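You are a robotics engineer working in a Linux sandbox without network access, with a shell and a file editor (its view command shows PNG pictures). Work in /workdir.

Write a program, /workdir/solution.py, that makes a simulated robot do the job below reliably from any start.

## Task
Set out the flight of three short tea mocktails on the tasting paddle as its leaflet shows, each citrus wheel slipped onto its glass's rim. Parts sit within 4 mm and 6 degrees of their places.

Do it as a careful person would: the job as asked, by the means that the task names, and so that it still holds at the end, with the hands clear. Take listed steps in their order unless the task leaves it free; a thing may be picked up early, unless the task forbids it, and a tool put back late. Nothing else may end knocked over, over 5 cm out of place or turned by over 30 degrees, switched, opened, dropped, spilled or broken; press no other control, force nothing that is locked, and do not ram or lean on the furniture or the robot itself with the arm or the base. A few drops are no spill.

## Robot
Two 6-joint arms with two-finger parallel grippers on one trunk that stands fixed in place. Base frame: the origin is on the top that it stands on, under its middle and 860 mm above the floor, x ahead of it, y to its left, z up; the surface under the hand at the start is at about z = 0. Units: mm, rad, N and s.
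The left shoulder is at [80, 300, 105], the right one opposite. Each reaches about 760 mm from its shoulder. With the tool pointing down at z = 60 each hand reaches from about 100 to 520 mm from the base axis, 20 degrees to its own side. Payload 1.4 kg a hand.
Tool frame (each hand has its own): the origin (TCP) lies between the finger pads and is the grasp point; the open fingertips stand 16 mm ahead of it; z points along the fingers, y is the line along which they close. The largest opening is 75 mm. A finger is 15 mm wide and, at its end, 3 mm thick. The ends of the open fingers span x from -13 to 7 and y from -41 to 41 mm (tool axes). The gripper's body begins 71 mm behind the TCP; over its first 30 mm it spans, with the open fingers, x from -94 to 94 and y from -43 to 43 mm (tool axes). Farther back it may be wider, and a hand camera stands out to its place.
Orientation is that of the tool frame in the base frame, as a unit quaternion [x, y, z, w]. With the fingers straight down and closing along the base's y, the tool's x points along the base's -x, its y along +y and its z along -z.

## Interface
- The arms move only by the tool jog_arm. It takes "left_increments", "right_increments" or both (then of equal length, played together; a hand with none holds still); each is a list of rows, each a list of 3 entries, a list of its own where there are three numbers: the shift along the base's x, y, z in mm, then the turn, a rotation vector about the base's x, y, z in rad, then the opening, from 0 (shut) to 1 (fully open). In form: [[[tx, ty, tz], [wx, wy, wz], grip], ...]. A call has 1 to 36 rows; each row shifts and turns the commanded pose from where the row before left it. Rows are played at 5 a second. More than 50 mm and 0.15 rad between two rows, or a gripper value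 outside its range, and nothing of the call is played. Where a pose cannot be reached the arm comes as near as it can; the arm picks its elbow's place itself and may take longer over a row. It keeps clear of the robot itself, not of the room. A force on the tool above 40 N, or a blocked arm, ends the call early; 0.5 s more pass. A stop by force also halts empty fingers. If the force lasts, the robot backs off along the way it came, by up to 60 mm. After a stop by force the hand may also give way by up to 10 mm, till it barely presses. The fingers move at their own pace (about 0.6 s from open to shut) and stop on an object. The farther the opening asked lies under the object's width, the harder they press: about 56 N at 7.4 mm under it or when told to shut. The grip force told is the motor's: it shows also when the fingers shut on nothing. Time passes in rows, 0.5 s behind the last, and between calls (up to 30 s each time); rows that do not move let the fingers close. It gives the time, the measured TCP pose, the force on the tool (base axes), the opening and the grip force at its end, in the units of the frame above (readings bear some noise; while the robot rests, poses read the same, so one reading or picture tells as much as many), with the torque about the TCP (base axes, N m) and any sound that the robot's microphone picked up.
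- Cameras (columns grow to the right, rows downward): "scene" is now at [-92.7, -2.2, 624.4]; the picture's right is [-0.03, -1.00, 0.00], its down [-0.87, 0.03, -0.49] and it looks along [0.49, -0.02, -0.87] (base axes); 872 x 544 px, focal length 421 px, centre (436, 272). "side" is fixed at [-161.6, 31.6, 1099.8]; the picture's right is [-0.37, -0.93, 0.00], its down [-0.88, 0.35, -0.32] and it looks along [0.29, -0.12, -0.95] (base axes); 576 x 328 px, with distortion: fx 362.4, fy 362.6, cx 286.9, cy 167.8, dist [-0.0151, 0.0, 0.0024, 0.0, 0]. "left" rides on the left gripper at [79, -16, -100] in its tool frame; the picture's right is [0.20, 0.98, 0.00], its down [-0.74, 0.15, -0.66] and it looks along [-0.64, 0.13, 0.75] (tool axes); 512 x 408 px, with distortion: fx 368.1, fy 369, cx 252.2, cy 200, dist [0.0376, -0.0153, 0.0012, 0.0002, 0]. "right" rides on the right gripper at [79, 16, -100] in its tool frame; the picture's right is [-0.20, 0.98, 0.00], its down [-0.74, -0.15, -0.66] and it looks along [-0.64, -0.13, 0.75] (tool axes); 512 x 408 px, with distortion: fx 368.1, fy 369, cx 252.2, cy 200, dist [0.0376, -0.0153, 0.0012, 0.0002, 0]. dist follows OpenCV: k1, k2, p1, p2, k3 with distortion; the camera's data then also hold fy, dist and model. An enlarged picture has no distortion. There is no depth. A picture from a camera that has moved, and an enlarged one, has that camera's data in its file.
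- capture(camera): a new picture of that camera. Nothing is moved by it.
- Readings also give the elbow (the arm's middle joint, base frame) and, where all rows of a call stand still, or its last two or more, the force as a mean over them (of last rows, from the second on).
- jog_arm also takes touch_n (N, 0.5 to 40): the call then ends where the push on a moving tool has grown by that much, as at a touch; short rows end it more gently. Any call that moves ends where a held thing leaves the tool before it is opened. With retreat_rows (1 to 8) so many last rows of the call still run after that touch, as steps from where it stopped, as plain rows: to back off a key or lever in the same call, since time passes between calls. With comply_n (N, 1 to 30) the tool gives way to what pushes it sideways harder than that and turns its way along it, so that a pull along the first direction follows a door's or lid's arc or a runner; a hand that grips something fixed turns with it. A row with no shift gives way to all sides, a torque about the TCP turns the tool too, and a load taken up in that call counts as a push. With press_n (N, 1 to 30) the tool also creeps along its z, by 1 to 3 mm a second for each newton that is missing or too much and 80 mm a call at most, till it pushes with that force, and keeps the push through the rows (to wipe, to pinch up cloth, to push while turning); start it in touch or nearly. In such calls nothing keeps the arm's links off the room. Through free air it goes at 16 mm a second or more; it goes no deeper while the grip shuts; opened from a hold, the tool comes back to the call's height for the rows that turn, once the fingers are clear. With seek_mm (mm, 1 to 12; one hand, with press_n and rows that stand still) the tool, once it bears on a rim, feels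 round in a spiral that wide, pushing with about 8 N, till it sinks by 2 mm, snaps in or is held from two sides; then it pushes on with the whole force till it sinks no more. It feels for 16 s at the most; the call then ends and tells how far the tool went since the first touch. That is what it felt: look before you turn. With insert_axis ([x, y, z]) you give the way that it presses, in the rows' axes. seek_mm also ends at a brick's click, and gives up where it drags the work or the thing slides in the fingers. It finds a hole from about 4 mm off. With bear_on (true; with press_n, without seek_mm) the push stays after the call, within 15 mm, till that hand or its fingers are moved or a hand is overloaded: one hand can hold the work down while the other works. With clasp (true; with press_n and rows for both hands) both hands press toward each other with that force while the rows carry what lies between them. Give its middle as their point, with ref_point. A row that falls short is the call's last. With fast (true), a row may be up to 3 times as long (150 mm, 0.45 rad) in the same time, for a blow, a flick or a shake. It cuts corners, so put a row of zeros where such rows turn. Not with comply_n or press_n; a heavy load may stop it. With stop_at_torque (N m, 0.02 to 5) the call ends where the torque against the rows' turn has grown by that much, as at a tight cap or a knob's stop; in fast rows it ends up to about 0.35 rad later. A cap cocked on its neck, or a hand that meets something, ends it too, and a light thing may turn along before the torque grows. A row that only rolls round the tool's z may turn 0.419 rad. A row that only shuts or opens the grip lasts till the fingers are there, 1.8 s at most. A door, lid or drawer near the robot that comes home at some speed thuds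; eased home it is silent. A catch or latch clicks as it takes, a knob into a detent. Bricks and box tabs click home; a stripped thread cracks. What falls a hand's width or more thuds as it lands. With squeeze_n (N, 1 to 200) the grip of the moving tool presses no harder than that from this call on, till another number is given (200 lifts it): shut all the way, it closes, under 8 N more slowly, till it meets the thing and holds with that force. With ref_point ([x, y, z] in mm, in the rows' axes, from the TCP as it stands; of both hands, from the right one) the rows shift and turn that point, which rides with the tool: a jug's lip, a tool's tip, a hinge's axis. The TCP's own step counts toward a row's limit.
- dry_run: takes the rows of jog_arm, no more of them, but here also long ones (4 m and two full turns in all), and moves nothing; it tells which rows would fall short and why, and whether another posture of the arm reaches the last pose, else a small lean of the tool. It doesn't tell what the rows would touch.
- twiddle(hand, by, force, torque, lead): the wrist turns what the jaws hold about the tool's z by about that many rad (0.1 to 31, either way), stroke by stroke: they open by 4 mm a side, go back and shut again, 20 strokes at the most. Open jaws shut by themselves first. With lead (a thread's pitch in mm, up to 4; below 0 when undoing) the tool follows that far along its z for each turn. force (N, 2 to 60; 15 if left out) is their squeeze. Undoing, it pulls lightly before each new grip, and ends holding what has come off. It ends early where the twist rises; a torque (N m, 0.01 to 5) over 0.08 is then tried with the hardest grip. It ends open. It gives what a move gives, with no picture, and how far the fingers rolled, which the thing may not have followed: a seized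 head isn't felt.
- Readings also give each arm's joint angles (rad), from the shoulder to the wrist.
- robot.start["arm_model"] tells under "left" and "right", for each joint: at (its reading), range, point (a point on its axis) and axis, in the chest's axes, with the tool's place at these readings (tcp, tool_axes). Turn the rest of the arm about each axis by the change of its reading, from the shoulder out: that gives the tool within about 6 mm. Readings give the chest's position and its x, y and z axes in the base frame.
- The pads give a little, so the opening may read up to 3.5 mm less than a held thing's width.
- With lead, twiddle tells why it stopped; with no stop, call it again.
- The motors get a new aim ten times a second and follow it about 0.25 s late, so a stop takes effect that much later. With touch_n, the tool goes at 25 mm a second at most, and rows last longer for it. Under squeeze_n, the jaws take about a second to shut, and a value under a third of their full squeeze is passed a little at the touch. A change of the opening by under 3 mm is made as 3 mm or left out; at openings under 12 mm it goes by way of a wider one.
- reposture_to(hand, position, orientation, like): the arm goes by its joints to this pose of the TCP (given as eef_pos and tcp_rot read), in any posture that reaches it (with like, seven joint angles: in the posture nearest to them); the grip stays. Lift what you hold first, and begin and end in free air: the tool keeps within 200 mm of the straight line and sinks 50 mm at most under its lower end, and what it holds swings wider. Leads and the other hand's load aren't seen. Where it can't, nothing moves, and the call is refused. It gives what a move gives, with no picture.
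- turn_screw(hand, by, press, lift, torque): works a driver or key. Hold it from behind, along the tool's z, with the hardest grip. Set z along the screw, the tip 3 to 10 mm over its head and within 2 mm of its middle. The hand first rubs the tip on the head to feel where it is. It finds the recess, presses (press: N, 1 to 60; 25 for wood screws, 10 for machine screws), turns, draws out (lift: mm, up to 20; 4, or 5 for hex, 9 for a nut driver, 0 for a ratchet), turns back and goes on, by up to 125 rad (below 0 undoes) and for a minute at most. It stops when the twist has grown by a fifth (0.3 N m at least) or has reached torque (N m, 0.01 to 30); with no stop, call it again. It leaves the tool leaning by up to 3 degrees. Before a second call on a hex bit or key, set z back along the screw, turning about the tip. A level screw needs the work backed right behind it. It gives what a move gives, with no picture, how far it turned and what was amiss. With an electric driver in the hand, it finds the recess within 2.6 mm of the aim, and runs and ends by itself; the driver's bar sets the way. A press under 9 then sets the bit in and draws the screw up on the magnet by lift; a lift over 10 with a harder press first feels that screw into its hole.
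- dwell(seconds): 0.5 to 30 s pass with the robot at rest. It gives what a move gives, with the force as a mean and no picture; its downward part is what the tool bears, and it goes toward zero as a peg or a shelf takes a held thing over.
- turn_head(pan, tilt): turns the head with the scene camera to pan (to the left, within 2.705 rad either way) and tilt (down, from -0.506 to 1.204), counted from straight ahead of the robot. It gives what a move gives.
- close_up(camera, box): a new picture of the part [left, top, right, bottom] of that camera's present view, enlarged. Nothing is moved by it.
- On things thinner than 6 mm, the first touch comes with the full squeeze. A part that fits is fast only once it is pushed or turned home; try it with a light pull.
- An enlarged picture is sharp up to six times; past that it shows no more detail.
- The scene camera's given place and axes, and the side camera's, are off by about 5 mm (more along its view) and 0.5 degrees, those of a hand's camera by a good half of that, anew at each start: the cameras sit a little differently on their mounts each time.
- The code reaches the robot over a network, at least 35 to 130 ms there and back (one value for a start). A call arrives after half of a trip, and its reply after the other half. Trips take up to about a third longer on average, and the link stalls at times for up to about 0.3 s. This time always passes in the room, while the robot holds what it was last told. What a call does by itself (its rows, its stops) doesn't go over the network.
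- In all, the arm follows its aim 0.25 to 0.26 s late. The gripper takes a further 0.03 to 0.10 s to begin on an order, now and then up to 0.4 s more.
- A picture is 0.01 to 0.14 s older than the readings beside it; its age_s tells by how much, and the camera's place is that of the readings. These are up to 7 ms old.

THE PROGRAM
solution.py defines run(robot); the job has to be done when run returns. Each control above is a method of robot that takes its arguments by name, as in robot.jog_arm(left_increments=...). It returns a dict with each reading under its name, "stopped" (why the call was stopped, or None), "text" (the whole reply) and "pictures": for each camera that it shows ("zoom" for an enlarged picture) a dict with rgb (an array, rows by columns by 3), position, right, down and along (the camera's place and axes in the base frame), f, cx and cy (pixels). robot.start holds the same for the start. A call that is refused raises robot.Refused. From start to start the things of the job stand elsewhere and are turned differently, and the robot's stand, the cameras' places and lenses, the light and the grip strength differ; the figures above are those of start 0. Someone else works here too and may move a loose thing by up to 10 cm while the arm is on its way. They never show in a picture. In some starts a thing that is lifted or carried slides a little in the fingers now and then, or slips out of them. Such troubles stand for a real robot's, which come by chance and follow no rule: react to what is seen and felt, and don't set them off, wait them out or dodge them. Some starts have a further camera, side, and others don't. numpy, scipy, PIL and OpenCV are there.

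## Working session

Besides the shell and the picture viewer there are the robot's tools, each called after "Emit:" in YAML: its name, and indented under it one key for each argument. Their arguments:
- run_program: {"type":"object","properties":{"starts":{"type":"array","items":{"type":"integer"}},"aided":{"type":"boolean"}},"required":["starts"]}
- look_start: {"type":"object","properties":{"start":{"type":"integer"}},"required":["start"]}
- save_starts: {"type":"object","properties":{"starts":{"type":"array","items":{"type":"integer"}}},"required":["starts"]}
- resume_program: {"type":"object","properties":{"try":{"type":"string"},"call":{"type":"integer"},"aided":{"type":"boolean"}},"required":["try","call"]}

Start 0 reads:
t: 0.0
left_eef_pos: [399.9, 296.6, 126.7]
left_tcp_rot: [-0.004, 1.0, -0.004, 0.003]
left_ft_force: [-0.5, -0.5, 0.8]
left_torque: [0.0, 0.01, 0.01]
left_width: 75.0
left_grasp_force: 0.0
left_joint angles: [0.005, 0.433, 0.0, 1.288, 1.414, 1.562, 0.014]
left_elbow: [191.1, 298.8, 344.9]
right_eef_pos: [399.4, -296.3, 130.5]
right_tcp_rot: [0.003, 1.0, 0.004, 0.003]
right_ft_force: [-1.1, 0.3, 0.3]
right_torque: [0.02, -0.01, 0.0]
right_width: 75.0
right_grasp_force: 0.1
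right_joint angles: [0.005, 0.435, 0.0, 1.271, 1.429, 1.562, 0.012]
right_elbow: [191.1, -298.6, 345.0]
chest position: [-0.0, 0.1, 105.1]
chest axes: [[1.0, 0.0, 0.0], [0.0, 1.0, 0.0], [0.0, 0.0, 1.0]]
head pan, tilt: [-0.033, 1.063]
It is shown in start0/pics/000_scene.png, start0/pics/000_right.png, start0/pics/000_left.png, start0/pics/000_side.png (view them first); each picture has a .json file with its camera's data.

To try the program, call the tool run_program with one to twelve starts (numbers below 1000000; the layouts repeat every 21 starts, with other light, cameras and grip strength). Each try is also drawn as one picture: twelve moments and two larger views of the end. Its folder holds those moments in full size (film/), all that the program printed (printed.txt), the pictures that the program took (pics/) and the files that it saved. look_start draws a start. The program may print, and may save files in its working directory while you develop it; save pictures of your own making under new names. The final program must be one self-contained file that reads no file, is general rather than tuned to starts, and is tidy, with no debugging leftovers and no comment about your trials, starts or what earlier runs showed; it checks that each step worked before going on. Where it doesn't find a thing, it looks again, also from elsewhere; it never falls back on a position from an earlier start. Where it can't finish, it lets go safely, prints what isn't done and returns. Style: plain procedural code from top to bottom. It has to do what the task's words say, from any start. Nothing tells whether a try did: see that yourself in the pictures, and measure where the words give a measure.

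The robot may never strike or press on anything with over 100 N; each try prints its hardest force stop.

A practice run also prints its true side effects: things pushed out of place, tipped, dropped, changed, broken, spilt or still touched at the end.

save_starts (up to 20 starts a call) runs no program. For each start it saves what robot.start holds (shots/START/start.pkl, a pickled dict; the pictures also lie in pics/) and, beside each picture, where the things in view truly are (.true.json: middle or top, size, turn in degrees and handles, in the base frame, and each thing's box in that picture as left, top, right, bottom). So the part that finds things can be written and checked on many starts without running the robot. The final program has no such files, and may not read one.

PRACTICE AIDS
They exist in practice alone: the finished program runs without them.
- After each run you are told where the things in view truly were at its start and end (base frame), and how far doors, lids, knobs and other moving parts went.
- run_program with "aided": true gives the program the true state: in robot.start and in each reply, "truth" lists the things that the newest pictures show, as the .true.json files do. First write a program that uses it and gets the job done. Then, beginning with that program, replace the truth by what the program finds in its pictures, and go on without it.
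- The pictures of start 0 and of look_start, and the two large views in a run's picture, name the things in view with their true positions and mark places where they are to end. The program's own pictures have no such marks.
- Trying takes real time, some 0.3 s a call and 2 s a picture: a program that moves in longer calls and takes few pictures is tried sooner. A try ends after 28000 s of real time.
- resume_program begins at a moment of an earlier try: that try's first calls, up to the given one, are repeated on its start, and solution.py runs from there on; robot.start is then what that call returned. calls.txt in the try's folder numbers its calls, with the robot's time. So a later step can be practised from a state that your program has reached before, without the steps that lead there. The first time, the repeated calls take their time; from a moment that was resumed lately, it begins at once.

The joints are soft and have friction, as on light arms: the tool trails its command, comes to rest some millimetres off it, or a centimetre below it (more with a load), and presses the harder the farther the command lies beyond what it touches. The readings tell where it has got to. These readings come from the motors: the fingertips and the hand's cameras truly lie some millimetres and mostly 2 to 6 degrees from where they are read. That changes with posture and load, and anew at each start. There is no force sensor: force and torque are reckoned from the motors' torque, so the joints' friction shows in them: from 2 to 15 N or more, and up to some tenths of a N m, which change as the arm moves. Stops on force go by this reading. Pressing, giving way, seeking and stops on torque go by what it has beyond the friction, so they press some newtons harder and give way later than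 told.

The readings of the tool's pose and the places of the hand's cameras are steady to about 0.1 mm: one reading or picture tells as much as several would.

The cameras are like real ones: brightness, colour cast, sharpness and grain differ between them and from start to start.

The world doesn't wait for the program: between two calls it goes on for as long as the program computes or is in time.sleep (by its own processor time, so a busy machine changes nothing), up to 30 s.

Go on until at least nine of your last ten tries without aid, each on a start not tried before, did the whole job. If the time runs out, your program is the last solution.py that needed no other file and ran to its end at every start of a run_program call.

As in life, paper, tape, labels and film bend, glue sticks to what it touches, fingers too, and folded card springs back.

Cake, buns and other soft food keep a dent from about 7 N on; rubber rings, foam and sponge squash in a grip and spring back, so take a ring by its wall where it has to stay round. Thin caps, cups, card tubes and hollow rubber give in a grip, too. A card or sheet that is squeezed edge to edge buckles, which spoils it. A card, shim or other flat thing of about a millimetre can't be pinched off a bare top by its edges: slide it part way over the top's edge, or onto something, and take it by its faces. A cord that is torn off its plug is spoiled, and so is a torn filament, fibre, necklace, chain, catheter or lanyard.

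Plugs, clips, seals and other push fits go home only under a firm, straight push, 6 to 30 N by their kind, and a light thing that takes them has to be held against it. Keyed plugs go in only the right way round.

```bash
cd /workdir; ls -laR . | head -60; nproc; free -g; python3 -V; cat start0/pics/*.json
```

```text
.:
total 16
drwxr-xr-x  4 agent agent 4096 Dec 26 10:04 .
drwxr-xr-x 22 root  root  4096 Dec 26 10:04 ..
drwxr-xr-x  2 agent agent 4096 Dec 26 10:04 pics
drwxr-xr-x  3 agent agent 4096 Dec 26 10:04 start0

./pics:
total 8
drwxr-xr-x 2 agent agent 4096 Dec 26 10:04 .
drwxr-xr-x 4 agent agent 4096 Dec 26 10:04 ..

./start0:
total 12
drwxr-xr-x 3 agent agent 4096 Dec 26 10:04 .
drwxr-xr-x 4 agent agent 4096 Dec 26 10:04 ..
drwxr-xr-x 2 agent agent 4096 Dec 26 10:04 pics

./start0/pics:
total 1528
drwxr-xr-x 2 agent agent   4096 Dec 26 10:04 .
drwxr-xr-x 3 agent agent   4096 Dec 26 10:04 ..
-rw-r--r-- 1 agent agent    272 Jan  1  1970 000_left.json
-rw-r--r-- 1 agent agent 221599 Jan  1  1970 000_left.png
-rw-r--r-- 1 agent agent    274 Jan  1  1970 000_right.json
-rw-r--r-- 1 agent agent 241508 Jan  1  1970 000_right.png
-rw-r--r-- 1 agent agent    194 Jan  1  1970 000_scene.json
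-rw-r--r-- 1 agent agent 780338 Jan  1  1970 000_scene.png
-rw-r--r-- 1 agent agent    269 Jan  1  1970 000_side.json
-rw-r--r-- 1 agent agent 290264 Jan  1  1970 000_side.png
2
               total        used        free      shared  buff/cache   available
Mem:               3           0           3           0           0           3
Swap:              0           0           0
Python 3.13.15
{"position": [319.8, 280.0, 226.9], "right": [-0.2117, 0.9773, -0.0108], "down": [0.7319, 0.1658, 0.661], "along": [0.6478, 0.132, -0.7503], "f": 368.1, "cx": 252.2, "cy": 200.0, "fy": 369.0, "dist": [0.0376, -0.0153, 0.0012, 0.0002, 0], "model": "radial", "age_s": 0.034}{"position": [319.7, -280.4, 229.8], "right": [0.2101, 0.9776, 0.0092], "down": [0.7326, -0.1637, 0.6606], "along": [0.6474, -0.132, -0.7506], "f": 368.1, "cx": 252.2, "cy": 200.0, "fy": 369.0, "dist": [0.0376, -0.0153, 0.0012, 0.0002, 0], "model": "radial", "age_s": 0.038}{"position": [-92.7, -2.2, 624.4], "right": [-0.0326, -0.9995, 0.0], "down": [-0.8736, 0.0285, -0.4859], "along": [0.4856, -0.0158, -0.874], "f": 421.1, "cx": 436.0, "cy": 272.0, "age_s": 0.038}{"position": [-161.6, 31.6, 1099.8], "right": [-0.3741, -0.9274, 0.0], "down": [-0.8794, 0.3548, -0.3174], "along": [0.2944, -0.1188, -0.9483], "f": 362.4, "cx": 286.9, "cy": 167.8, "fy": 362.6, "dist": [-0.0151, 0.0, 0.0024, 0.0, 0], "model": "radial", "age_s": 0.038}
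```

View /workdir/start0/pics/000_scene.png

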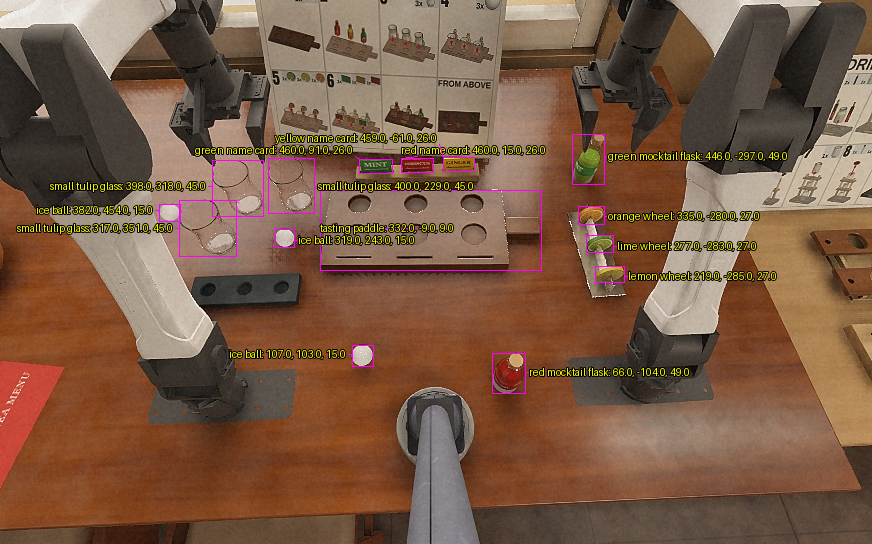

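View /workdir/start0/pics/000_right.png

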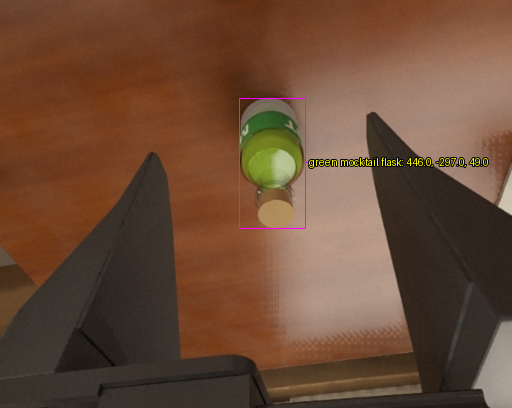

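View /workdir/start0/pics/000_left.png

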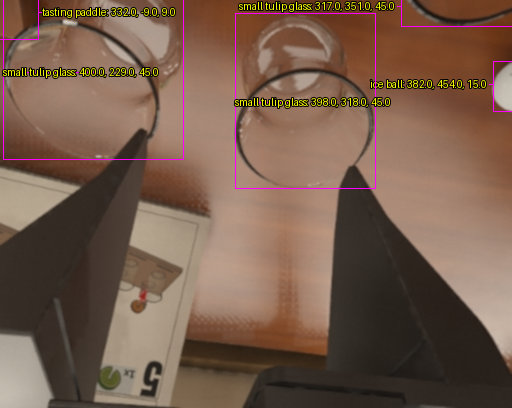

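View /workdir/start0/pics/000_side.png

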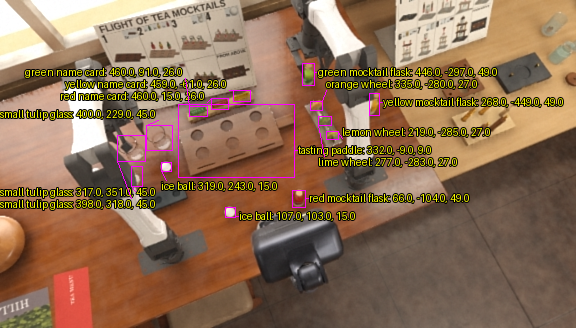

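Emit:
save_starts:
  starts: [0,1,2,3,4,5,6,7,8,9,10,11,12,13,14,15,16,17,18,19]

```text
shots/0: start.pkl, pics/000_scene.true.json, pics/000_right.true.json, pics/000_left.true.json, pics/000_side.true.json
shots/1: start.pkl, pics/000_scene.true.json, pics/000_right.true.json, pics/000_left.true.json, pics/000_side.true.json
shots/2: start.pkl, pics/000_scene.true.json, pics/000_right.true.json, pics/000_left.true.json, pics/000_side.true.json
shots/3: start.pkl, pics/000_scene.true.json, pics/000_right.true.json, pics/000_left.true.json, pics/000_side.true.json
shots/4: start.pkl, pics/000_scene.true.json, pics/000_right.true.json, pics/000_left.true.json, pics/000_side.true.json
shots/5: start.pkl, pics/000_scene.true.json, pics/000_right.true.json, pics/000_left.true.json, pics/000_side.true.json
shots/6: start.pkl, pics/000_scene.true.json, pics/000_right.true.json, pics/000_left.true.json, pics/000_side.true.json
shots/7: start.pkl, pics/000_scene.true.json, pics/000_right.true.json, pics/000_left.true.json, pics/000_side.true.json
shots/8: start.pkl, pics/000_scene.true.json, pics/000_right.true.json, pics/000_left.true.json, pics/000_side.true.json
shots/9: start.pkl, pics/000_scene.true.json, pics/000_right.true.json, pics/000_left.true.json, pics/000_side.true.json
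shots/10: start.pkl, pics/000_scene.true.json, pics/000_right.true.json, pics/000_left.true.json, pics/000_side.true.json
shots/11: start.pkl, pics/000_scene.true.json, pics/000_right.true.json, pics/000_left.true.json, pics/000_side.true.json
shots/12: start.pkl, pics/000_scene.true.json, pics/000_right.true.json, pics/000_left.true.json, pics/000_side.true.json
shots/13: start.pkl, pics/000_scene.true.json, pics/000_right.true.json, pics/000_left.true.json, pics/000_side.true.json
shots/14: start.pkl, pics/000_scene.true.json, pics/000_right.true.json, pics/000_left.true.json, pics/000_side.true.json
shots/15: start.pkl, pics/000_scene.true.json, pics/000_right.true.json, pics/000_left.true.json, pics/000_side.true.json
shots/16: start.pkl, pics/000_scene.true.json, pics/000_right.true.json, pics/000_left.true.json, pics/000_side.true.json
shots/17: start.pkl, pics/000_scene.true.json, pics/000_right.true.json, pics/000_left.true.json, pics/000_side.true.json
shots/18: start.pkl, pics/000_scene.true.json, pics/000_right.true.json, pics/000_left.true.json, pics/000_side.true.json
shots/19: start.pkl, pics/000_scene.true.json, pics/000_right.true.json, pics/000_left.true.json, pics/000_side.true.json
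```

```bash
cd /workdir; cat > solution.py <<'E'
import pickle
def run(robot):
    print({k:v for k,v in robot.start.items() if k not in('pictures',)})
    print(dir(robot))
    r=robot.turn_head(pan=0.0,tilt=0.75)
    print(r['text'])
    r=robot.capture(camera='scene')
    print(r['text'])
    for b in ([250,60,530,340],[250,100,400,220],[380,100,530,220],[250,190,400,310],[380,190,530,310]):
        r=robot.close_up(camera='scene',box=b)
        print(r['text'], r['pictures']['zoom']['rgb'].shape)
E
```

```text
(no output)
```

Emit:
run_program:
  starts: [0]
  aided: true

```text
start 0: the program ran to its end; ended at 2 s after 7 calls; force stops 0; side effects: none; picture: runs/002_start0/film.png
truly, at the start (base frame, mm): tasting paddle middle [332.0, -9.0, 9.0], turned -92.0 degrees; small tulip glass middle [400.0, 229.0, 45.0], turned -12.0 degrees; ice ball middle [319.0, 243.0, 15.0], turned 102.0 degrees; orange wheel middle [335.0, -280.0, 27.0], turned -88.0 degrees; red mocktail flask middle [66.0, -104.0, 49.0], turned 22.0 degrees; red name card middle [460.0, 15.0, 26.0], turned -90.0 degrees; small tulip glass middle [317.0, 351.0, 45.0], turned -83.0 degrees; ice ball middle [382.0, 454.0, 15.0], turned -25.0 degrees; lemon wheel middle [219.0, -285.0, 27.0], turned -88.0 degrees; yellow mocktail flask middle [268.0, -449.0, 49.0], turned 3.0 degrees; yellow name card middle [459.0, -61.0, 26.0], turned -90.0 degrees; small tulip glass middle [398.0, 318.0, 45.0], turned -80.0 degrees; ice ball middle [107.0, 103.0, 15.0], turned 100.0 degrees; lime wheel middle [277.0, -283.0, 27.0], turned -88.0 degrees; green mocktail flask middle [446.0, -297.0, 49.0], turned 177.0 degrees; green name card middle [460.0, 91.0, 26.0], turned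 -90.0 degrees
truly, at the end (base frame, mm): tasting paddle middle [332.0, -9.0, 9.0], turned -92.0 degrees; small tulip glass middle [400.0, 229.0, 45.0], turned -12.0 degrees; ice ball middle [319.0, 243.0, 15.0], turned 102.0 degrees; orange wheel middle [335.0, -280.0, 27.0], turned -88.0 degrees; red mocktail flask middle [66.0, -104.0, 49.0], turned 22.0 degrees; red name card middle [460.0, 15.0, 26.0], turned -90.0 degrees; small tulip glass middle [317.0, 351.0, 45.0], turned -83.0 degrees; ice ball middle [382.0, 454.0, 15.0], turned -25.0 degrees; lemon wheel middle [219.0, -285.0, 27.0], turned -88.0 degrees; yellow mocktail flask middle [268.0, -449.0, 49.0], turned 3.0 degrees; yellow name card middle [459.0, -61.0, 26.0], turned -90.0 degrees; small tulip glass middle [398.0, 318.0, 45.0], turned -80.0 degrees; ice ball middle [107.0, 103.0, 15.0], turned 100.0 degrees; lime wheel middle [277.0, -283.0, 27.0], turned -88.0 degrees; green mocktail flask middle [446.0, -297.0, 49.0], turned 177.0 degrees; green name card middle [460.0, 91.0, 26.0], turned -90.0 degrees
0], [0.0047, 1.0, 0.0], [0.0047, 1.0, 0.0], [1.0, -0.0047, 0.0074], [-0.0073, 0.008, 0.9999]], 'slides': [False, False, False, False, False, False, False], 'tcp': [399.8, 296.5, 21.8], 'tool_axes': [[-0.9999, -0.0091, -0.0073], [-0.009, 0.9999, -0.008], [0.0073, -0.008, -0.9999]]}, 'right': {'at': [0.00471, 0.43441, 0.0, 1.2713, 1.42925, 1.56207, 0.01169], 'range': [[-2.58309, 3.01942], [-1.53589, 2.05949], [0.0, 0.0], [0.03491, 3.05433], [-1.53589, 1.53589], [0.03491, 3.10669], [-2.05949, 2.05949]], 'point': [[60.0, -300.0, -40.9], [80.0, -299.9, 0.0], [80.0, -299.9, 0.0], [191.1, -299.4, 239.5], [442.0, -298.2, 266.0], [481.9, -298.0, 192.3], [442.7, -297.9, 156.7]], 'axis': [[0.0, 0.0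, 1.0], [-0.0046, 1.0, 0.0], [0.0, 0.0, 0.0], [-0.0046, 1.0, 0.0], [-0.0046, 1.0, 0.0], [-1.0, -0.0046, -0.0065], [0.0064, 0.0088, -0.9999]], 'slides': [False, False, False, False, False, False, False], 'tcp': [399.5, -296.4, 25.4], 'tool_axes': [[-1.0, 0.0071, -0.0064], [0.007, 0.9999, 0.0089], [0.0064, 0.0088, -0.9999]]}}}
['Refused', '__class__', '__delattr__', '__dict__', '__dir__', '__doc__', '__eq__', '__firstlineno__', '__format__', '__ge__', '__getattr__', '__getattribute__', '__getstate__', '__gt__', '__hash__', '__init__', '__init_subclass__', '__le__', '__lt__', '__module__', '__ne__', '__new__', '__reduce__', '__reduce_ex__', '__repr__', '__setattr__', '__sizeof__', '__static_attributes__', '__str__', '__subclasshook__', '__weakref__', '_answer', '_n', 'start']
t: 1.3
left_eef_pos: [399.9, 296.4, 126.7]
left_tcp_rot: [-0.004, 1.0, -0.004, 0.003]
left_ft_force: [-0.4, -0.9, -0.4]
left_torque: [0.0, -0.03, -0.01]
left_width: 75.0
left_grasp_force: 0.0
left_joint angles: [0.005, 0.433, 0.0, 1.288, 1.414, 1.562, 0.014]
left_elbow: [191.1, 298.8, 344.9]
right_eef_pos: [399.5, -296.1, 130.5]
right_tcp_rot: [0.003, 1.0, 0.004, 0.003]
right_ft_force: [0.6, 0.6, 0.7]
right_torque: [0.01, 0.03, 0.03]
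right_width: 75.0
right_grasp_force: 0.1
right_joint angles: [0.005, 0.435, 0.0, 1.271, 1.429, 1.562, 0.012]
right_elbow: [191.1, -298.6, 345.0]
chest position: [-0.0, 0.1, 105.1]
chest axes: [[1.0, 0.0, 0.0], [0.0, 1.0, 0.0], [0.0, 0.0, 1.0]]
head pan, tilt: [-0.002, 0.749]
taken
1.94 times; it has an f, cx and cy of its own (544, 872, 3)
4.53 times; it has an f, cx and cy of its own (544, 872, 3)
4.53 times; it has an f, cx and cy of its own (544, 872, 3)
4.53 times; it has an f, cx and cy of its own (544, 872, 3)
4.53 times; it has an f, cx and cy of its own (544, 872, 3)
```

```bash
cd /workdir; find runs | head -50; head -c 6000 runs/002_start0/printed.txt; cat shots/0/pics/000_scene.true.json
```

```text
runs
runs/002_start0
runs/002_start0/film
runs/002_start0/film/03_1s.png
runs/002_start0/film/01_0s.png
runs/002_start0/film/06_1s.png
runs/002_start0/film/08_1s.png
runs/002_start0/film/09_2s.png
runs/002_start0/film/05_1s.png
runs/002_start0/film/04_1s.png
runs/002_start0/film/02_0s.png
runs/002_start0/film/00_0s.png
runs/002_start0/film/07_1s.png
runs/002_start0/film/10_2s.png
runs/002_start0/film/11_2s.png
runs/002_start0/calls.txt
runs/002_start0/solution.py
runs/002_start0/printed.txt
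runs/002_start0/pics
runs/002_start0/pics/007_zoom.json
runs/002_start0/pics/004_zoom.png
runs/002_start0/pics/000_scene.png
runs/002_start0/pics/003_zoom.json
runs/002_start0/pics/005_zoom.png
runs/002_start0/pics/000_left.json
runs/002_start0/pics/000_left.png
runs/002_start0/pics/002_scene.png
runs/002_start0/pics/000_scene.json
runs/002_start0/pics/007_zoom.png
runs/002_start0/pics/000_right.png
runs/002_start0/pics/006_zoom.json
runs/002_start0/pics/006_zoom.png
runs/002_start0/pics/004_zoom.json
runs/002_start0/pics/002_scene.json
runs/002_start0/pics/000_side.json
runs/002_start0/pics/003_zoom.png
runs/002_start0/pics/005_zoom.json
runs/002_start0/pics/000_right.json
runs/002_start0/pics/000_side.png
runs/002_start0/film.png
{'stopped': None, 'text': 't: 0.0\nleft_eef_pos: [399.9, 296.6, 126.7]\nleft_tcp_rot: [-0.004, 1.0, -0.004, 0.003]\nleft_ft_force: [-0.5, -0.5, 0.8]\nleft_torque: [0.0, 0.01, 0.01]\nleft_width: 75.0\nleft_grasp_force: 0.0\nleft_joint angles: [0.005, 0.433, 0.0, 1.288, 1.414, 1.562, 0.014]\nleft_elbow: [191.1, 298.8, 344.9]\nright_eef_pos: [399.4, -296.3, 130.5]\nright_tcp_rot: [0.003, 1.0, 0.004, 0.003]\nright_ft_force: [-1.1, 0.3, 0.3]\nright_torque: [0.02, -0.01, 0.0]\nright_width: 75.0\nright_grasp_force: 0.1\nright_joint angles: [0.005, 0.435, 0.0, 1.271, 1.429, 1.562, 0.012]\nright_elbow: [191.1, -298.6, 345.0]\nchest position: [-0.0, 0.1, 105.1]\nchest axes: [[1.0, 0.0, 0.0], [0.0, 1.0, 0.0], [0.0, 0.0, 1.0]]\nhead pan, tilt: [-0.033, 1.063]', 't': 0.0, 'left_eef_pos': [399.9, 296.6, 126.7], 'left_tcp_rot': [-0.004, 1.0, -0.004, 0.003], 'left_ft_force': [-0.5, -0.5, 0.8], 'left_torque': [0.0, 0.01, 0.01], 'left_width': 75.0, 'left_grasp_force': 0.0, 'left_joint angles': [0.005, 0.433, 0.0, 1.288, 1.414, 1.562, 0.014], 'left_elbow': [191.1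, 298.8, 344.9], 'right_eef_pos': [399.4, -296.3, 130.5], 'right_tcp_rot': [0.003, 1.0, 0.004, 0.003], 'right_ft_force': [-1.1, 0.3, 0.3], 'right_torque': [0.02, -0.01, 0.0], 'right_width': 75.0, 'right_grasp_force': 0.1, 'right_joint angles': [0.005, 0.435, 0.0, 1.271, 1.429, 1.562, 0.012], 'right_elbow': [191.1, -298.6, 345.0], 'chest position': [-0.0, 0.1, 105.1], 'chest axes': [[1.0, 0.0, 0.0], [0.0, 1.0, 0.0], [0.0, 0.0, 1.0]], 'head pan, tilt': [-0.033, 1.063], 'truth': [{'name': 'tasting paddle', 'centre': [332.0, -9.0, 9.0], 'size': [370.0, 156.0, 18.0], 'yaw': -92.0, 'tilt': 0, 'foot_top_z': [0.0, 18.0]}, {'name': 'small tulip glass', 'centre': [400.0, 229.0, 45.0], 'size': [58.0, 58.0, 90.0], 'yaw': -12.0, 'tilt': 0, 'foot_top_z': [0.0, 90.0]}, {'name': 'ice ball', 'centre': [319.0, 243.0, 15.0], 'size': [30.0, 30.0, 30.0], 'yaw': 102.0, 'tilt': 0, 'foot_top_z': [0.0, 30.0]}, {'name': 'orange wheel', 'centre': [335.0, -280.0, 27.0], 'size': [42.0, 6.0, 41.0], 'yaw': -88.0, 'tilt': 0, 'foot_top_z': [7.0, 48.0]}, {'name': 'red mocktail flask', 'centre': [66.0, -104.0, 49.0], 'size': [38.0, 38.0, 97.0], 'yaw': 22.0, 'tilt': 0, 'foot_top_z': [0.0, 97.0]}, {'name': 'red name card', 'centre': [460.0, 15.0, 26.0], 'size': [56.0, 2.0, 40.0], 'yaw': -90.0, 'tilt': 0, 'foot_top_z': [6.0, 46.0]}, {'name': 'small tulip glass', 'centre': [317.0, 351.0, 45.0], 'size': [58.0, 58.0, 90.0], 'yaw': -83.0, 'tilt': 0, 'foot_top_z': [0.0, 90.0]}, {'name': 'ice ball', 'centre': [382.0, 454.0, 15.0], 'size': [30.0, 30.0, 30.0], 'yaw': -25.0, 'tilt': 0, 'foot_top_z': [0.0, 30.0]}, {'name': 'lemon wheel', 'centre': [219.0, -285.0, 27.0], 'size': [42.0, 6.0, 41.0], 'yaw': -88.0, 'tilt': 0, 'foot_top_z': [7.0, 48.0]}, {'name': 'yellow mocktail flask', 'centre': [268.0, -449.0, 49.0], 'size':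 [38.0, 38.0, 97.0], 'yaw': 3.0, 'tilt': 0, 'foot_top_z': [0.0, 97.0]}, {'name': 'yellow name card', 'centre': [459.0, -61.0, 26.0], 'size': [56.0, 2.0, 40.0], 'yaw': -90.0, 'tilt': 0, 'foot_top_z': [6.0, 46.0]}, {'name': 'small tulip glass', 'centre': [398.0, 318.0, 45.0], 'size': [58.0, 58.0, 90.0], 'yaw': -80.0, 'tilt': 0, 'foot_top_z': [0.0, 90.0]}, {'name': 'ice ball', 'centre': [107.0, 103.0, 15.0], 'size': [30.0, 30.0, 30.0], 'yaw': 100.0, 'tilt': 0, 'foot_top_z': [0.0, 30.0]}, {'name': 'lime wheel', 'centre': [277.0, -283.0, 27.0], 'size': [42.0, 6.0, 41.0], 'yaw': -88.0, 'tilt': 0, 'foot_top_z': [7.0, 48.0]}, {'name': 'green mocktail flask', 'centre': [446.0, -297.0, 49.0], 'size': [38.0, 38.0, 97.0], 'yaw': 177.0, 'tilt': 0, 'foot_top_z': [0.0, 97.0]}, {'name': 'green name card', 'centre': [460.0, 91.0, 26.0], 'size': [56.0, 2.0, 40.0], 'yaw': -90.0, 'tilt': 0, 'foot_top_z': [6.0, 46.0]}], 'arm_model': {'left': {'at': [0.00471, 0.43302, 0.0, 1.28753, 1.41354, 1.56277, 0.01379], 'range': [[-2.58309, 3.01942], [-1.53589, 2.05949], [0.0, 0.0], [0.03491, 3.05433], [-1.53589, 1.53589], [0.03491, 3.10669], [-2.05949, 2.05949]], 'point': [[60.0, 300.0, -40.9], [80.0, 299.9, 0.0], [80.0, 299.9, 0.0], [190.8, 299.4, 239.7], [442.0, 298.2, 262.4], [482.0, 298.0, 188.7], [442.8, 297.9, 153.1]], 'axis': [[0.0, 0.0, -1.0], [0.0047, 1.0, 0.0], [0.0, 0.0, 0.0], [0.0047, 1.0, 0.0], [0.0047, 1.0, 0.0], [1.0, -0.0047, 0.0074], [-0.0073, 0.008, 0.9999]], 'slides': [False, False, False, False, False, False, False], 'tcp': [399.8, 296.5, 21.8], 'tool_axes': [[-0.9999, -0.0091, -0.0073], [-0.009, 0.9999, -0.008], [0.0073, -0.008, -0.9999]]}, 'right': {'at': [0.00471, 0.43441, 0.0, 1.2713, 1.42925, 1.56207, 0.01169], 'range': [[-2.58309, 3.01942], [-1.53589, 2.05949], [0.0, 0.0], [0.03491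, 3.05433], [-1.53589, 1.53589], [0.03491, 3.10669], [-2.05949, 2.05949]], 'point': [[60.0, -300.0, -40.9], [80.0, -299.9, 0.0], [80.0, -299.9, 0.0], [191.1, -299.4, 239.5], [442.0, -298.2, 266.0], [481.9, -298.0, 192.3], [442.7, -297.9, 156.7]], 'axis': [[0.0, 0.0, 1.0], [-0.0046, 1.0, 0.0], [0.0, 0.0, 0.0], [-0.0046, 1.0, 0.0], [-0.0046, 1.0, 0.0], [-1.0, -0.0046, -0.0065], [0.0064, 0.0088, -0.9999]], 'slides': [False, False, False, False, False, False, False], 'tcp': [399.5, -296.4, 25.4], 'tool_axes': [[-1.0, 0.0071, -0.0064], [0.007, 0.9999, 0.0089], [0.0064, 0.0088, -0.9999]]}}}
['Refused', '__class__', '__delattr__', '__dict__', '__dir__', '__doc__', '__eq__', '__firstlineno__', '__format__', '__ge__', '__getattr__', '__getattribute__', '__getstate__', '__gt__', '__hash__', '__init__', '__init_subclass__', '__le__', '__lt__', '__module__', '__ne__', '__new__', '__reduce__', '__reduce_ex__', '__repr__', '__setattr__', '__sizeof__', '__static_attributes__', '__str__', '__subclasshook__', '__weakref__', '_answer', '_n', 'start']
t: 1.3
left_eef_pos: [399.9, 296.4, 126.7]
left_tcp_rot: [-0.004, 1.0, -0.004, 0.003]
left_ft_force: [-0.4, -0.9, -0.4]
left_torque: [0.0, -0.03, -0.01]
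left_width: 75.0
left_grasp_force: 0.0
left_joint angles: [0.005, 0.433, 0.0, 1.288, 1.414, 1.562, 0.014]
left_elbow: [191.1, 2{"time_s": 0.0, "things": [{"name": "tasting paddle", "centre": [332.0, -9.0, 9.0], "size": [370.0, 156.0, 18.0], "yaw": -92.0, "tilt": 0, "foot_top_z": [0.0, 18.0], "box": [320, 190, 541, 270]}, {"name": "small tulip glass", "centre": [400.0, 229.0, 45.0], "size": [58.0, 58.0, 90.0], "yaw": -12.0, "tilt": 0, "foot_top_z": [0.0, 90.0], "box": [268, 158, 314, 213]}, {"name": "ice ball", "centre": [319.0, 243.0, 15.0], "size": [30.0, 30.0, 30.0], "yaw": 102.0, "tilt": 0, "foot_top_z": [0.0, 30.0], "box": [275, 229, 294, 247]}, {"name": "orange wheel", "centre": [335.0, -280.0, 27.0], "size": [42.0, 6.0, 41.0], "yaw": -88.0, "tilt": 0, "foot_top_z": [7.0, 48.0], "box": [578, 206, 604, 224]}, {"name": "red mocktail flask", "centre": [66.0, -104.0, 49.0], "size": [38.0, 38.0, 97.0], "yaw": 22.0, "tilt": 0, "foot_top_z": [0.0, 97.0], "box": [492, 353, 525, 393]}, {"name": "red name card", "centre": [460.0, 15.0, 26.0], "size": [56.0, 2.0, 40.0], "yaw": -90.0, "tilt": 0, "foot_top_z": [6.0, 46.0], "box": [401, 158, 433, 172]}, {"name": "small tulip glass", "centre": [317.0, 351.0, 45.0], "size": [58.0, 58.0, 90.0], "yaw": -83.0, "tilt": 0, "foot_top_z": [0.0, 90.0], "box": [179, 200, 236, 256]}, {"name": "ice ball", "centre": [382.0, 454.0, 15.0], "size": [30.0, 30.0, 30.0], "yaw": -25.0, "tilt": 0, "foot_top_z": [0.0, 30.0], "box": [159, 204, 180, 221]}, {"name": "lemon wheel", "centre": [219.0, -285.0, 27.0], "size": [42.0, 6.0, 41.0], "yaw": -88.0, "tilt": 0, "foot_top_z": [7.0, 48.0], "box": [595, 266, 624, 282]}, {"name": "yellow mocktail flask", "centre": [268.0, -449.0, 49.0], "size": [38.0, 38.0, 97.0], "yaw": 3.0, "tilt": 0, "foot_top_z": [0.0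, 97.0]}, {"name": "yellow name card", "centre": [459.0, -61.0, 26.0], "size": [56.0, 2.0, 40.0], "yaw": -90.0, "tilt": 0, "foot_top_z": [6.0, 46.0], "box": [443, 157, 474, 171]}, {"name": "small tulip glass", "centre": [398.0, 318.0, 45.0], "size": [58.0, 58.0, 90.0], "yaw": -80.0, "tilt": 0, "foot_top_z": [0.0, 90.0], "box": [212, 160, 263, 216]}, {"name": "ice ball", "centre": [107.0, 103.0, 15.0], "size": [30.0, 30.0, 30.0], "yaw": 100.0, "tilt": 0, "foot_top_z": [0.0, 30.0], "box": [352, 345, 373, 366]}, {"name": "lime wheel", "centre": [277.0, -283.0, 27.0], "size": [42.0, 6.0, 41.0], "yaw": -88.0, "tilt": 0, "foot_top_z": [7.0, 48.0], "box": [586, 235, 613, 252]}, {"name": "green mocktail flask", "centre": [446.0, -297.0, 49.0], "size": [38.0, 38.0, 97.0], "yaw": 177.0, "tilt": 0, "foot_top_z": [0.0, 97.0], "box": [572, 134, 604, 184]}, {"name": "green name card", "centre": [460.0, 91.0, 26.0], "size": [56.0, 2.0, 40.0], "yaw": -90.0, "tilt": 0, "foot_top_z": [6.0, 46.0], "box": [359, 159, 392, 173]}]}
```

View /workdir/runs/002_start0/pics/003_zoom.png

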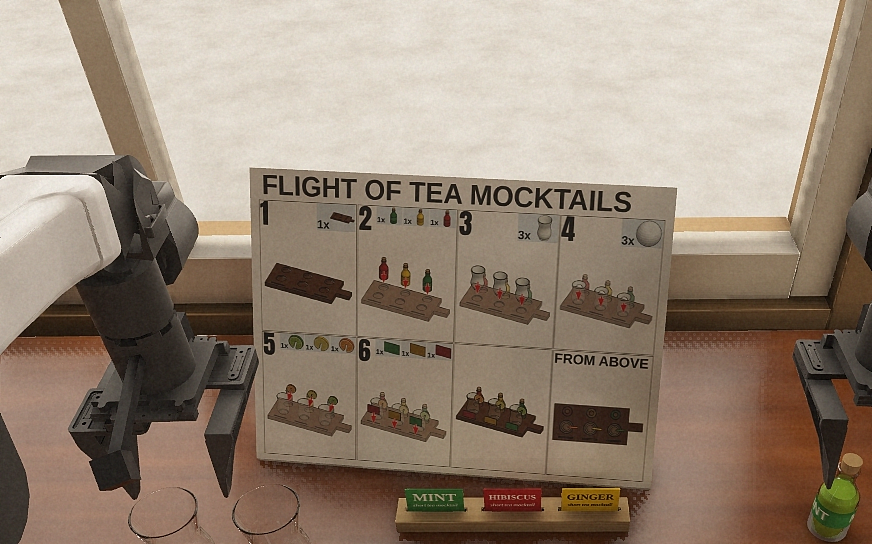

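View /workdir/runs/002_start0/pics/004_zoom.png

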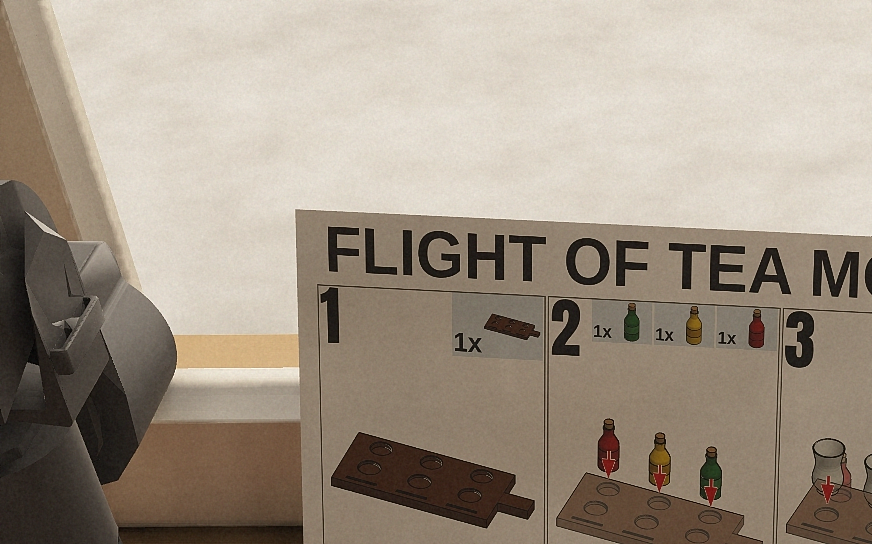

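View /workdir/runs/002_start0/pics/005_zoom.png

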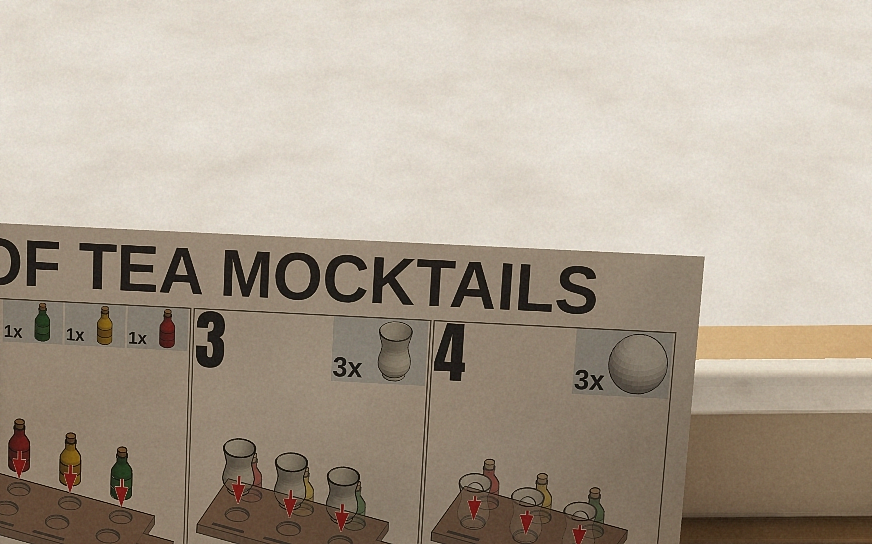

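View /workdir/runs/002_start0/pics/006_zoom.png

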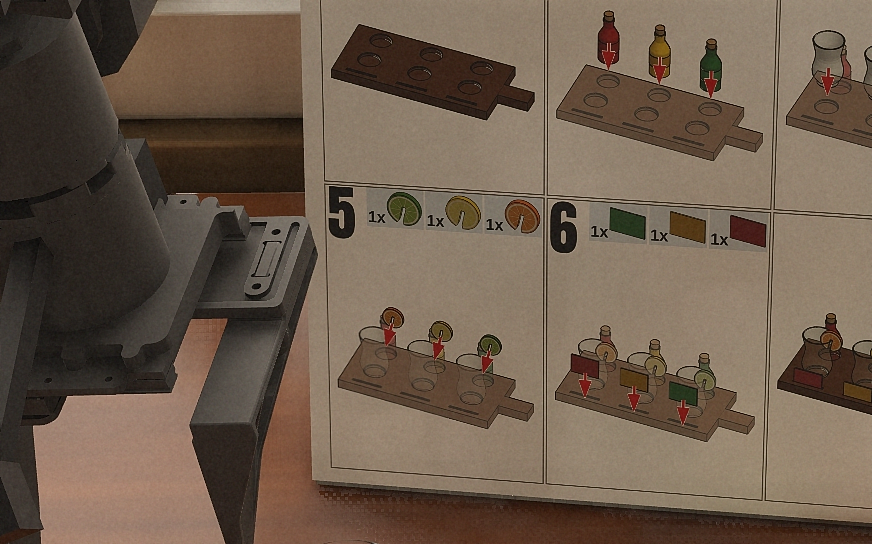

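View /workdir/runs/002_start0/pics/007_zoom.png

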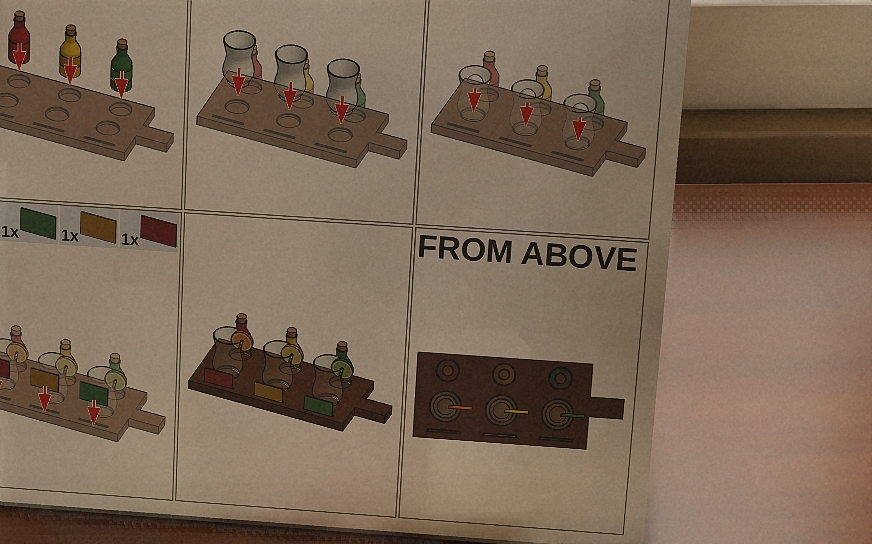

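View /workdir/runs/002_start0/film.png

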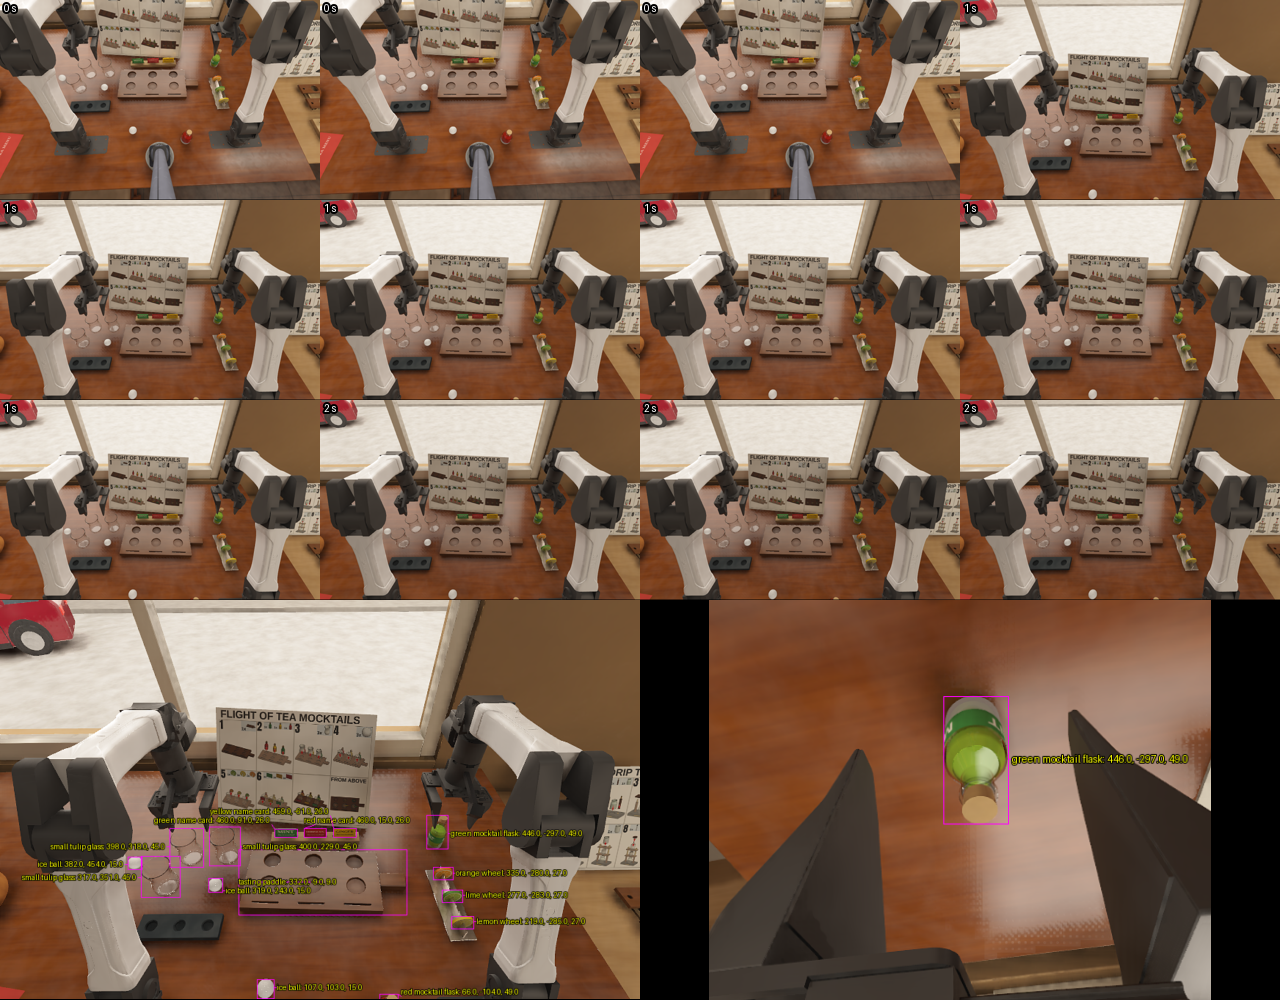

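```bash
cd /workdir; mkdir -p tmp; cat > tmp/m.py <<'E'
import pickle,numpy as np,cv2,json
from PIL import Image
for g in range(5):
    ims=[]
    for s in range(g*4,g*4+4):
        d=pickle.load(open(f'shots/{s}/start.pkl','rb'))
        im=d['pictures']['scene']['rgb'].copy()
        cv2.putText(im,str(s),(10,530),0,1,(255,255,0),2)
        print(s,im.shape,list(d['pictures']),d['pictures']['scene']['position'],d['pictures']['scene']['f'],d['head pan, tilt'],d['left_eef_pos'],d['right_eef_pos'],d['chest position'])
        ims.append(cv2.resize(im,(872,544)))
    Image.fromarray(np.vstack([np.hstack(ims[:2]),np.hstack(ims[2:])])).save(f'tmp/m{g}.png')
print(d.keys())
E
python3 tmp/m.py
```

```text
0 (544, 872, 3) ['scene', 'right', 'left', 'side'] [-92.7  -2.2 624.4] 421.1 [-0.033, 1.063] [399.9, 296.6, 126.7] [399.4, -296.3, 130.5] [-0.0, 0.1, 105.1]
1 (544, 872, 3) ['scene', 'right', 'left', 'side'] [-93.6 -19.1 626.1] 440.4 [-0.281, 1.038] [399.2, 296.6, 129.8] [399.9, -297.1, 130.6] [-0.1, 0.1, 105.1]
2 (544, 872, 3) ['scene', 'right', 'left', 'side'] [-87.3  -7.9 630.5] 355.2 [-0.108, 0.976] [399.6, 296.8, 116.5] [399.4, -296.9, 130.8] [-0.1, -0.1, 104.8]
3 (544, 872, 3) ['scene', 'right', 'left', 'side'] [-86.5 -20.6 634.5] 347.0 [-0.274, 0.923] [399.2, 297.0, 125.1] [399.6, -296.7, 130.8] [-0.1, -0.0, 105.2]
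4 (544, 872, 3) ['scene', 'right', 'left', 'side'] [-86.5   9.2 631.7] 349.2 [0.124, 0.96] [399.2, 296.4, 124.1] [399.4, -296.7, 130.6] [-0.0, -0.0, 105.0]
5 (544, 872, 3) ['scene', 'right', 'left', 'side'] [-89.9   3.5 627.3] 396.3 [0.049, 1.021] [399.2, 296.1, 130.2] [397.5, -296.9, 129.5] [-0.0, -0.2, 104.9]
6 (544, 872, 3) ['scene', 'right', 'left', 'side'] [-98.2  10.5 620.3] 439.9 [0.168, 1.127] [399.7, 296.0, 129.9] [399.7, -296.7, 130.6] [0.0, 0.0, 105.0]
7 (544, 872, 3) ['scene', 'right', 'left', 'side'] [-87.3  19.7 633.1] 424.6 [0.264, 0.941] [399.6, 297.0, 117.6] [399.1, -297.0, 130.8] [-0.1, 0.1, 105.2]
8 (544, 872, 3) ['scene', 'right', 'left', 'side'] [-90.2  -6.2 627.2] 359.8 [-0.089, 1.023] [399.3, 296.3, 134.3] [399.3, -297.7, 130.8] [0.0, 0.0, 105.1]
9 (544, 872, 3) ['scene', 'right', 'left', 'side'] [-87.8 -12.3 630.6] 409.7 [-0.169, 0.974] [400.0, 296.7, 115.2] [399.5, -296.2, 130.6] [-0.0, 0.1, 105.0]
10 (544, 872, 3) ['scene', 'right', 'left', 'side'] [-88.6  -7.  629. ] 448.1 [-0.098, 0.998] [399.7, 296.3, 136.8] [396.7, -296.9, 129.5] [-0.2, 0.2, 104.9]
11 (544, 872, 3) ['scene', 'right', 'left', 'side'] [-91.7  14.  626.8] 420.5 [0.202, 1.028] [399.9, 296.5, 121.5] [399.4, -296.7, 130.7] [0.1, -0.1, 105.1]
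12 (544, 872, 3) ['scene', 'right', 'left', 'side'] [-86.7  -1.6 630.8] 371.4 [-0.023, 0.972] [399.5, 296.7, 132.4] [399.4, -297.2, 130.7] [0.1, -0.1, 104.9]
13 (544, 872, 3) ['scene', 'right', 'left', 'side'] [-100.9    0.9  617.3] 336.1 [0.016, 1.176] [399.4, 296.7, 112.3] [399.6, -296.9, 130.8] [-0.1, -0.1, 105.2]
14 (544, 872, 3) ['scene', 'right', 'left', 'side'] [-93.6  -8.3 624. ] 411.3 [-0.124, 1.07] [399.5, 296.1, 130.1] [399.5, -296.8, 130.6] [-0.1, 0.0, 105.0]
15 (544, 872, 3) ['scene', 'right', 'left', 'side'] [-93.6  13.3 624.8] 407.9 [0.197, 1.056] [399.4, 296.6, 123.0] [399.4, -296.6, 117.9] [0.1, -0.1, 104.9]
16 (544, 872, 3) ['scene', 'right', 'left', 'side'] [-93.5 -10.5 624.3] 371.6 [-0.155, 1.063] [399.4, 296.5, 130.3] [399.7, -296.6, 130.7] [-0.2, 0.0, 105.1]
17 (544, 872, 3) ['scene', 'right', 'left', 'side'] [-97.6   6.8 620.3] 377.7 [0.108, 1.126] [399.5, 296.7, 118.7] [399.5, -296.2, 130.3] [0.2, -0.0, 104.7]
18 (544, 872, 3) ['scene', 'right', 'left', 'side'] [-102.5   14.4  617.4] 373.6 [0.246, 1.173] [399.3, 297.1, 130.7] [399.0, -296.8, 131.0] [0.2, 0.0, 105.2]
19 (544, 872, 3) ['scene', 'right', 'left', 'side'] [-91.7   5.  625.5] 329.5 [0.073, 1.047] [399.6, 296.8, 132.0] [399.2, -296.9, 130.7] [0.2, 0.1, 104.9]
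dict_keys(['stopped', 'text', 't', 'left_eef_pos', 'left_tcp_rot', 'left_ft_force', 'left_torque', 'left_width', 'left_grasp_force', 'left_joint angles', 'left_elbow', 'right_eef_pos', 'right_tcp_rot', 'right_ft_force', 'right_torque', 'right_width', 'right_grasp_force', 'right_joint angles', 'right_elbow', 'chest position', 'chest axes', 'head pan, tilt', 'pictures', 'arm_model'])
```

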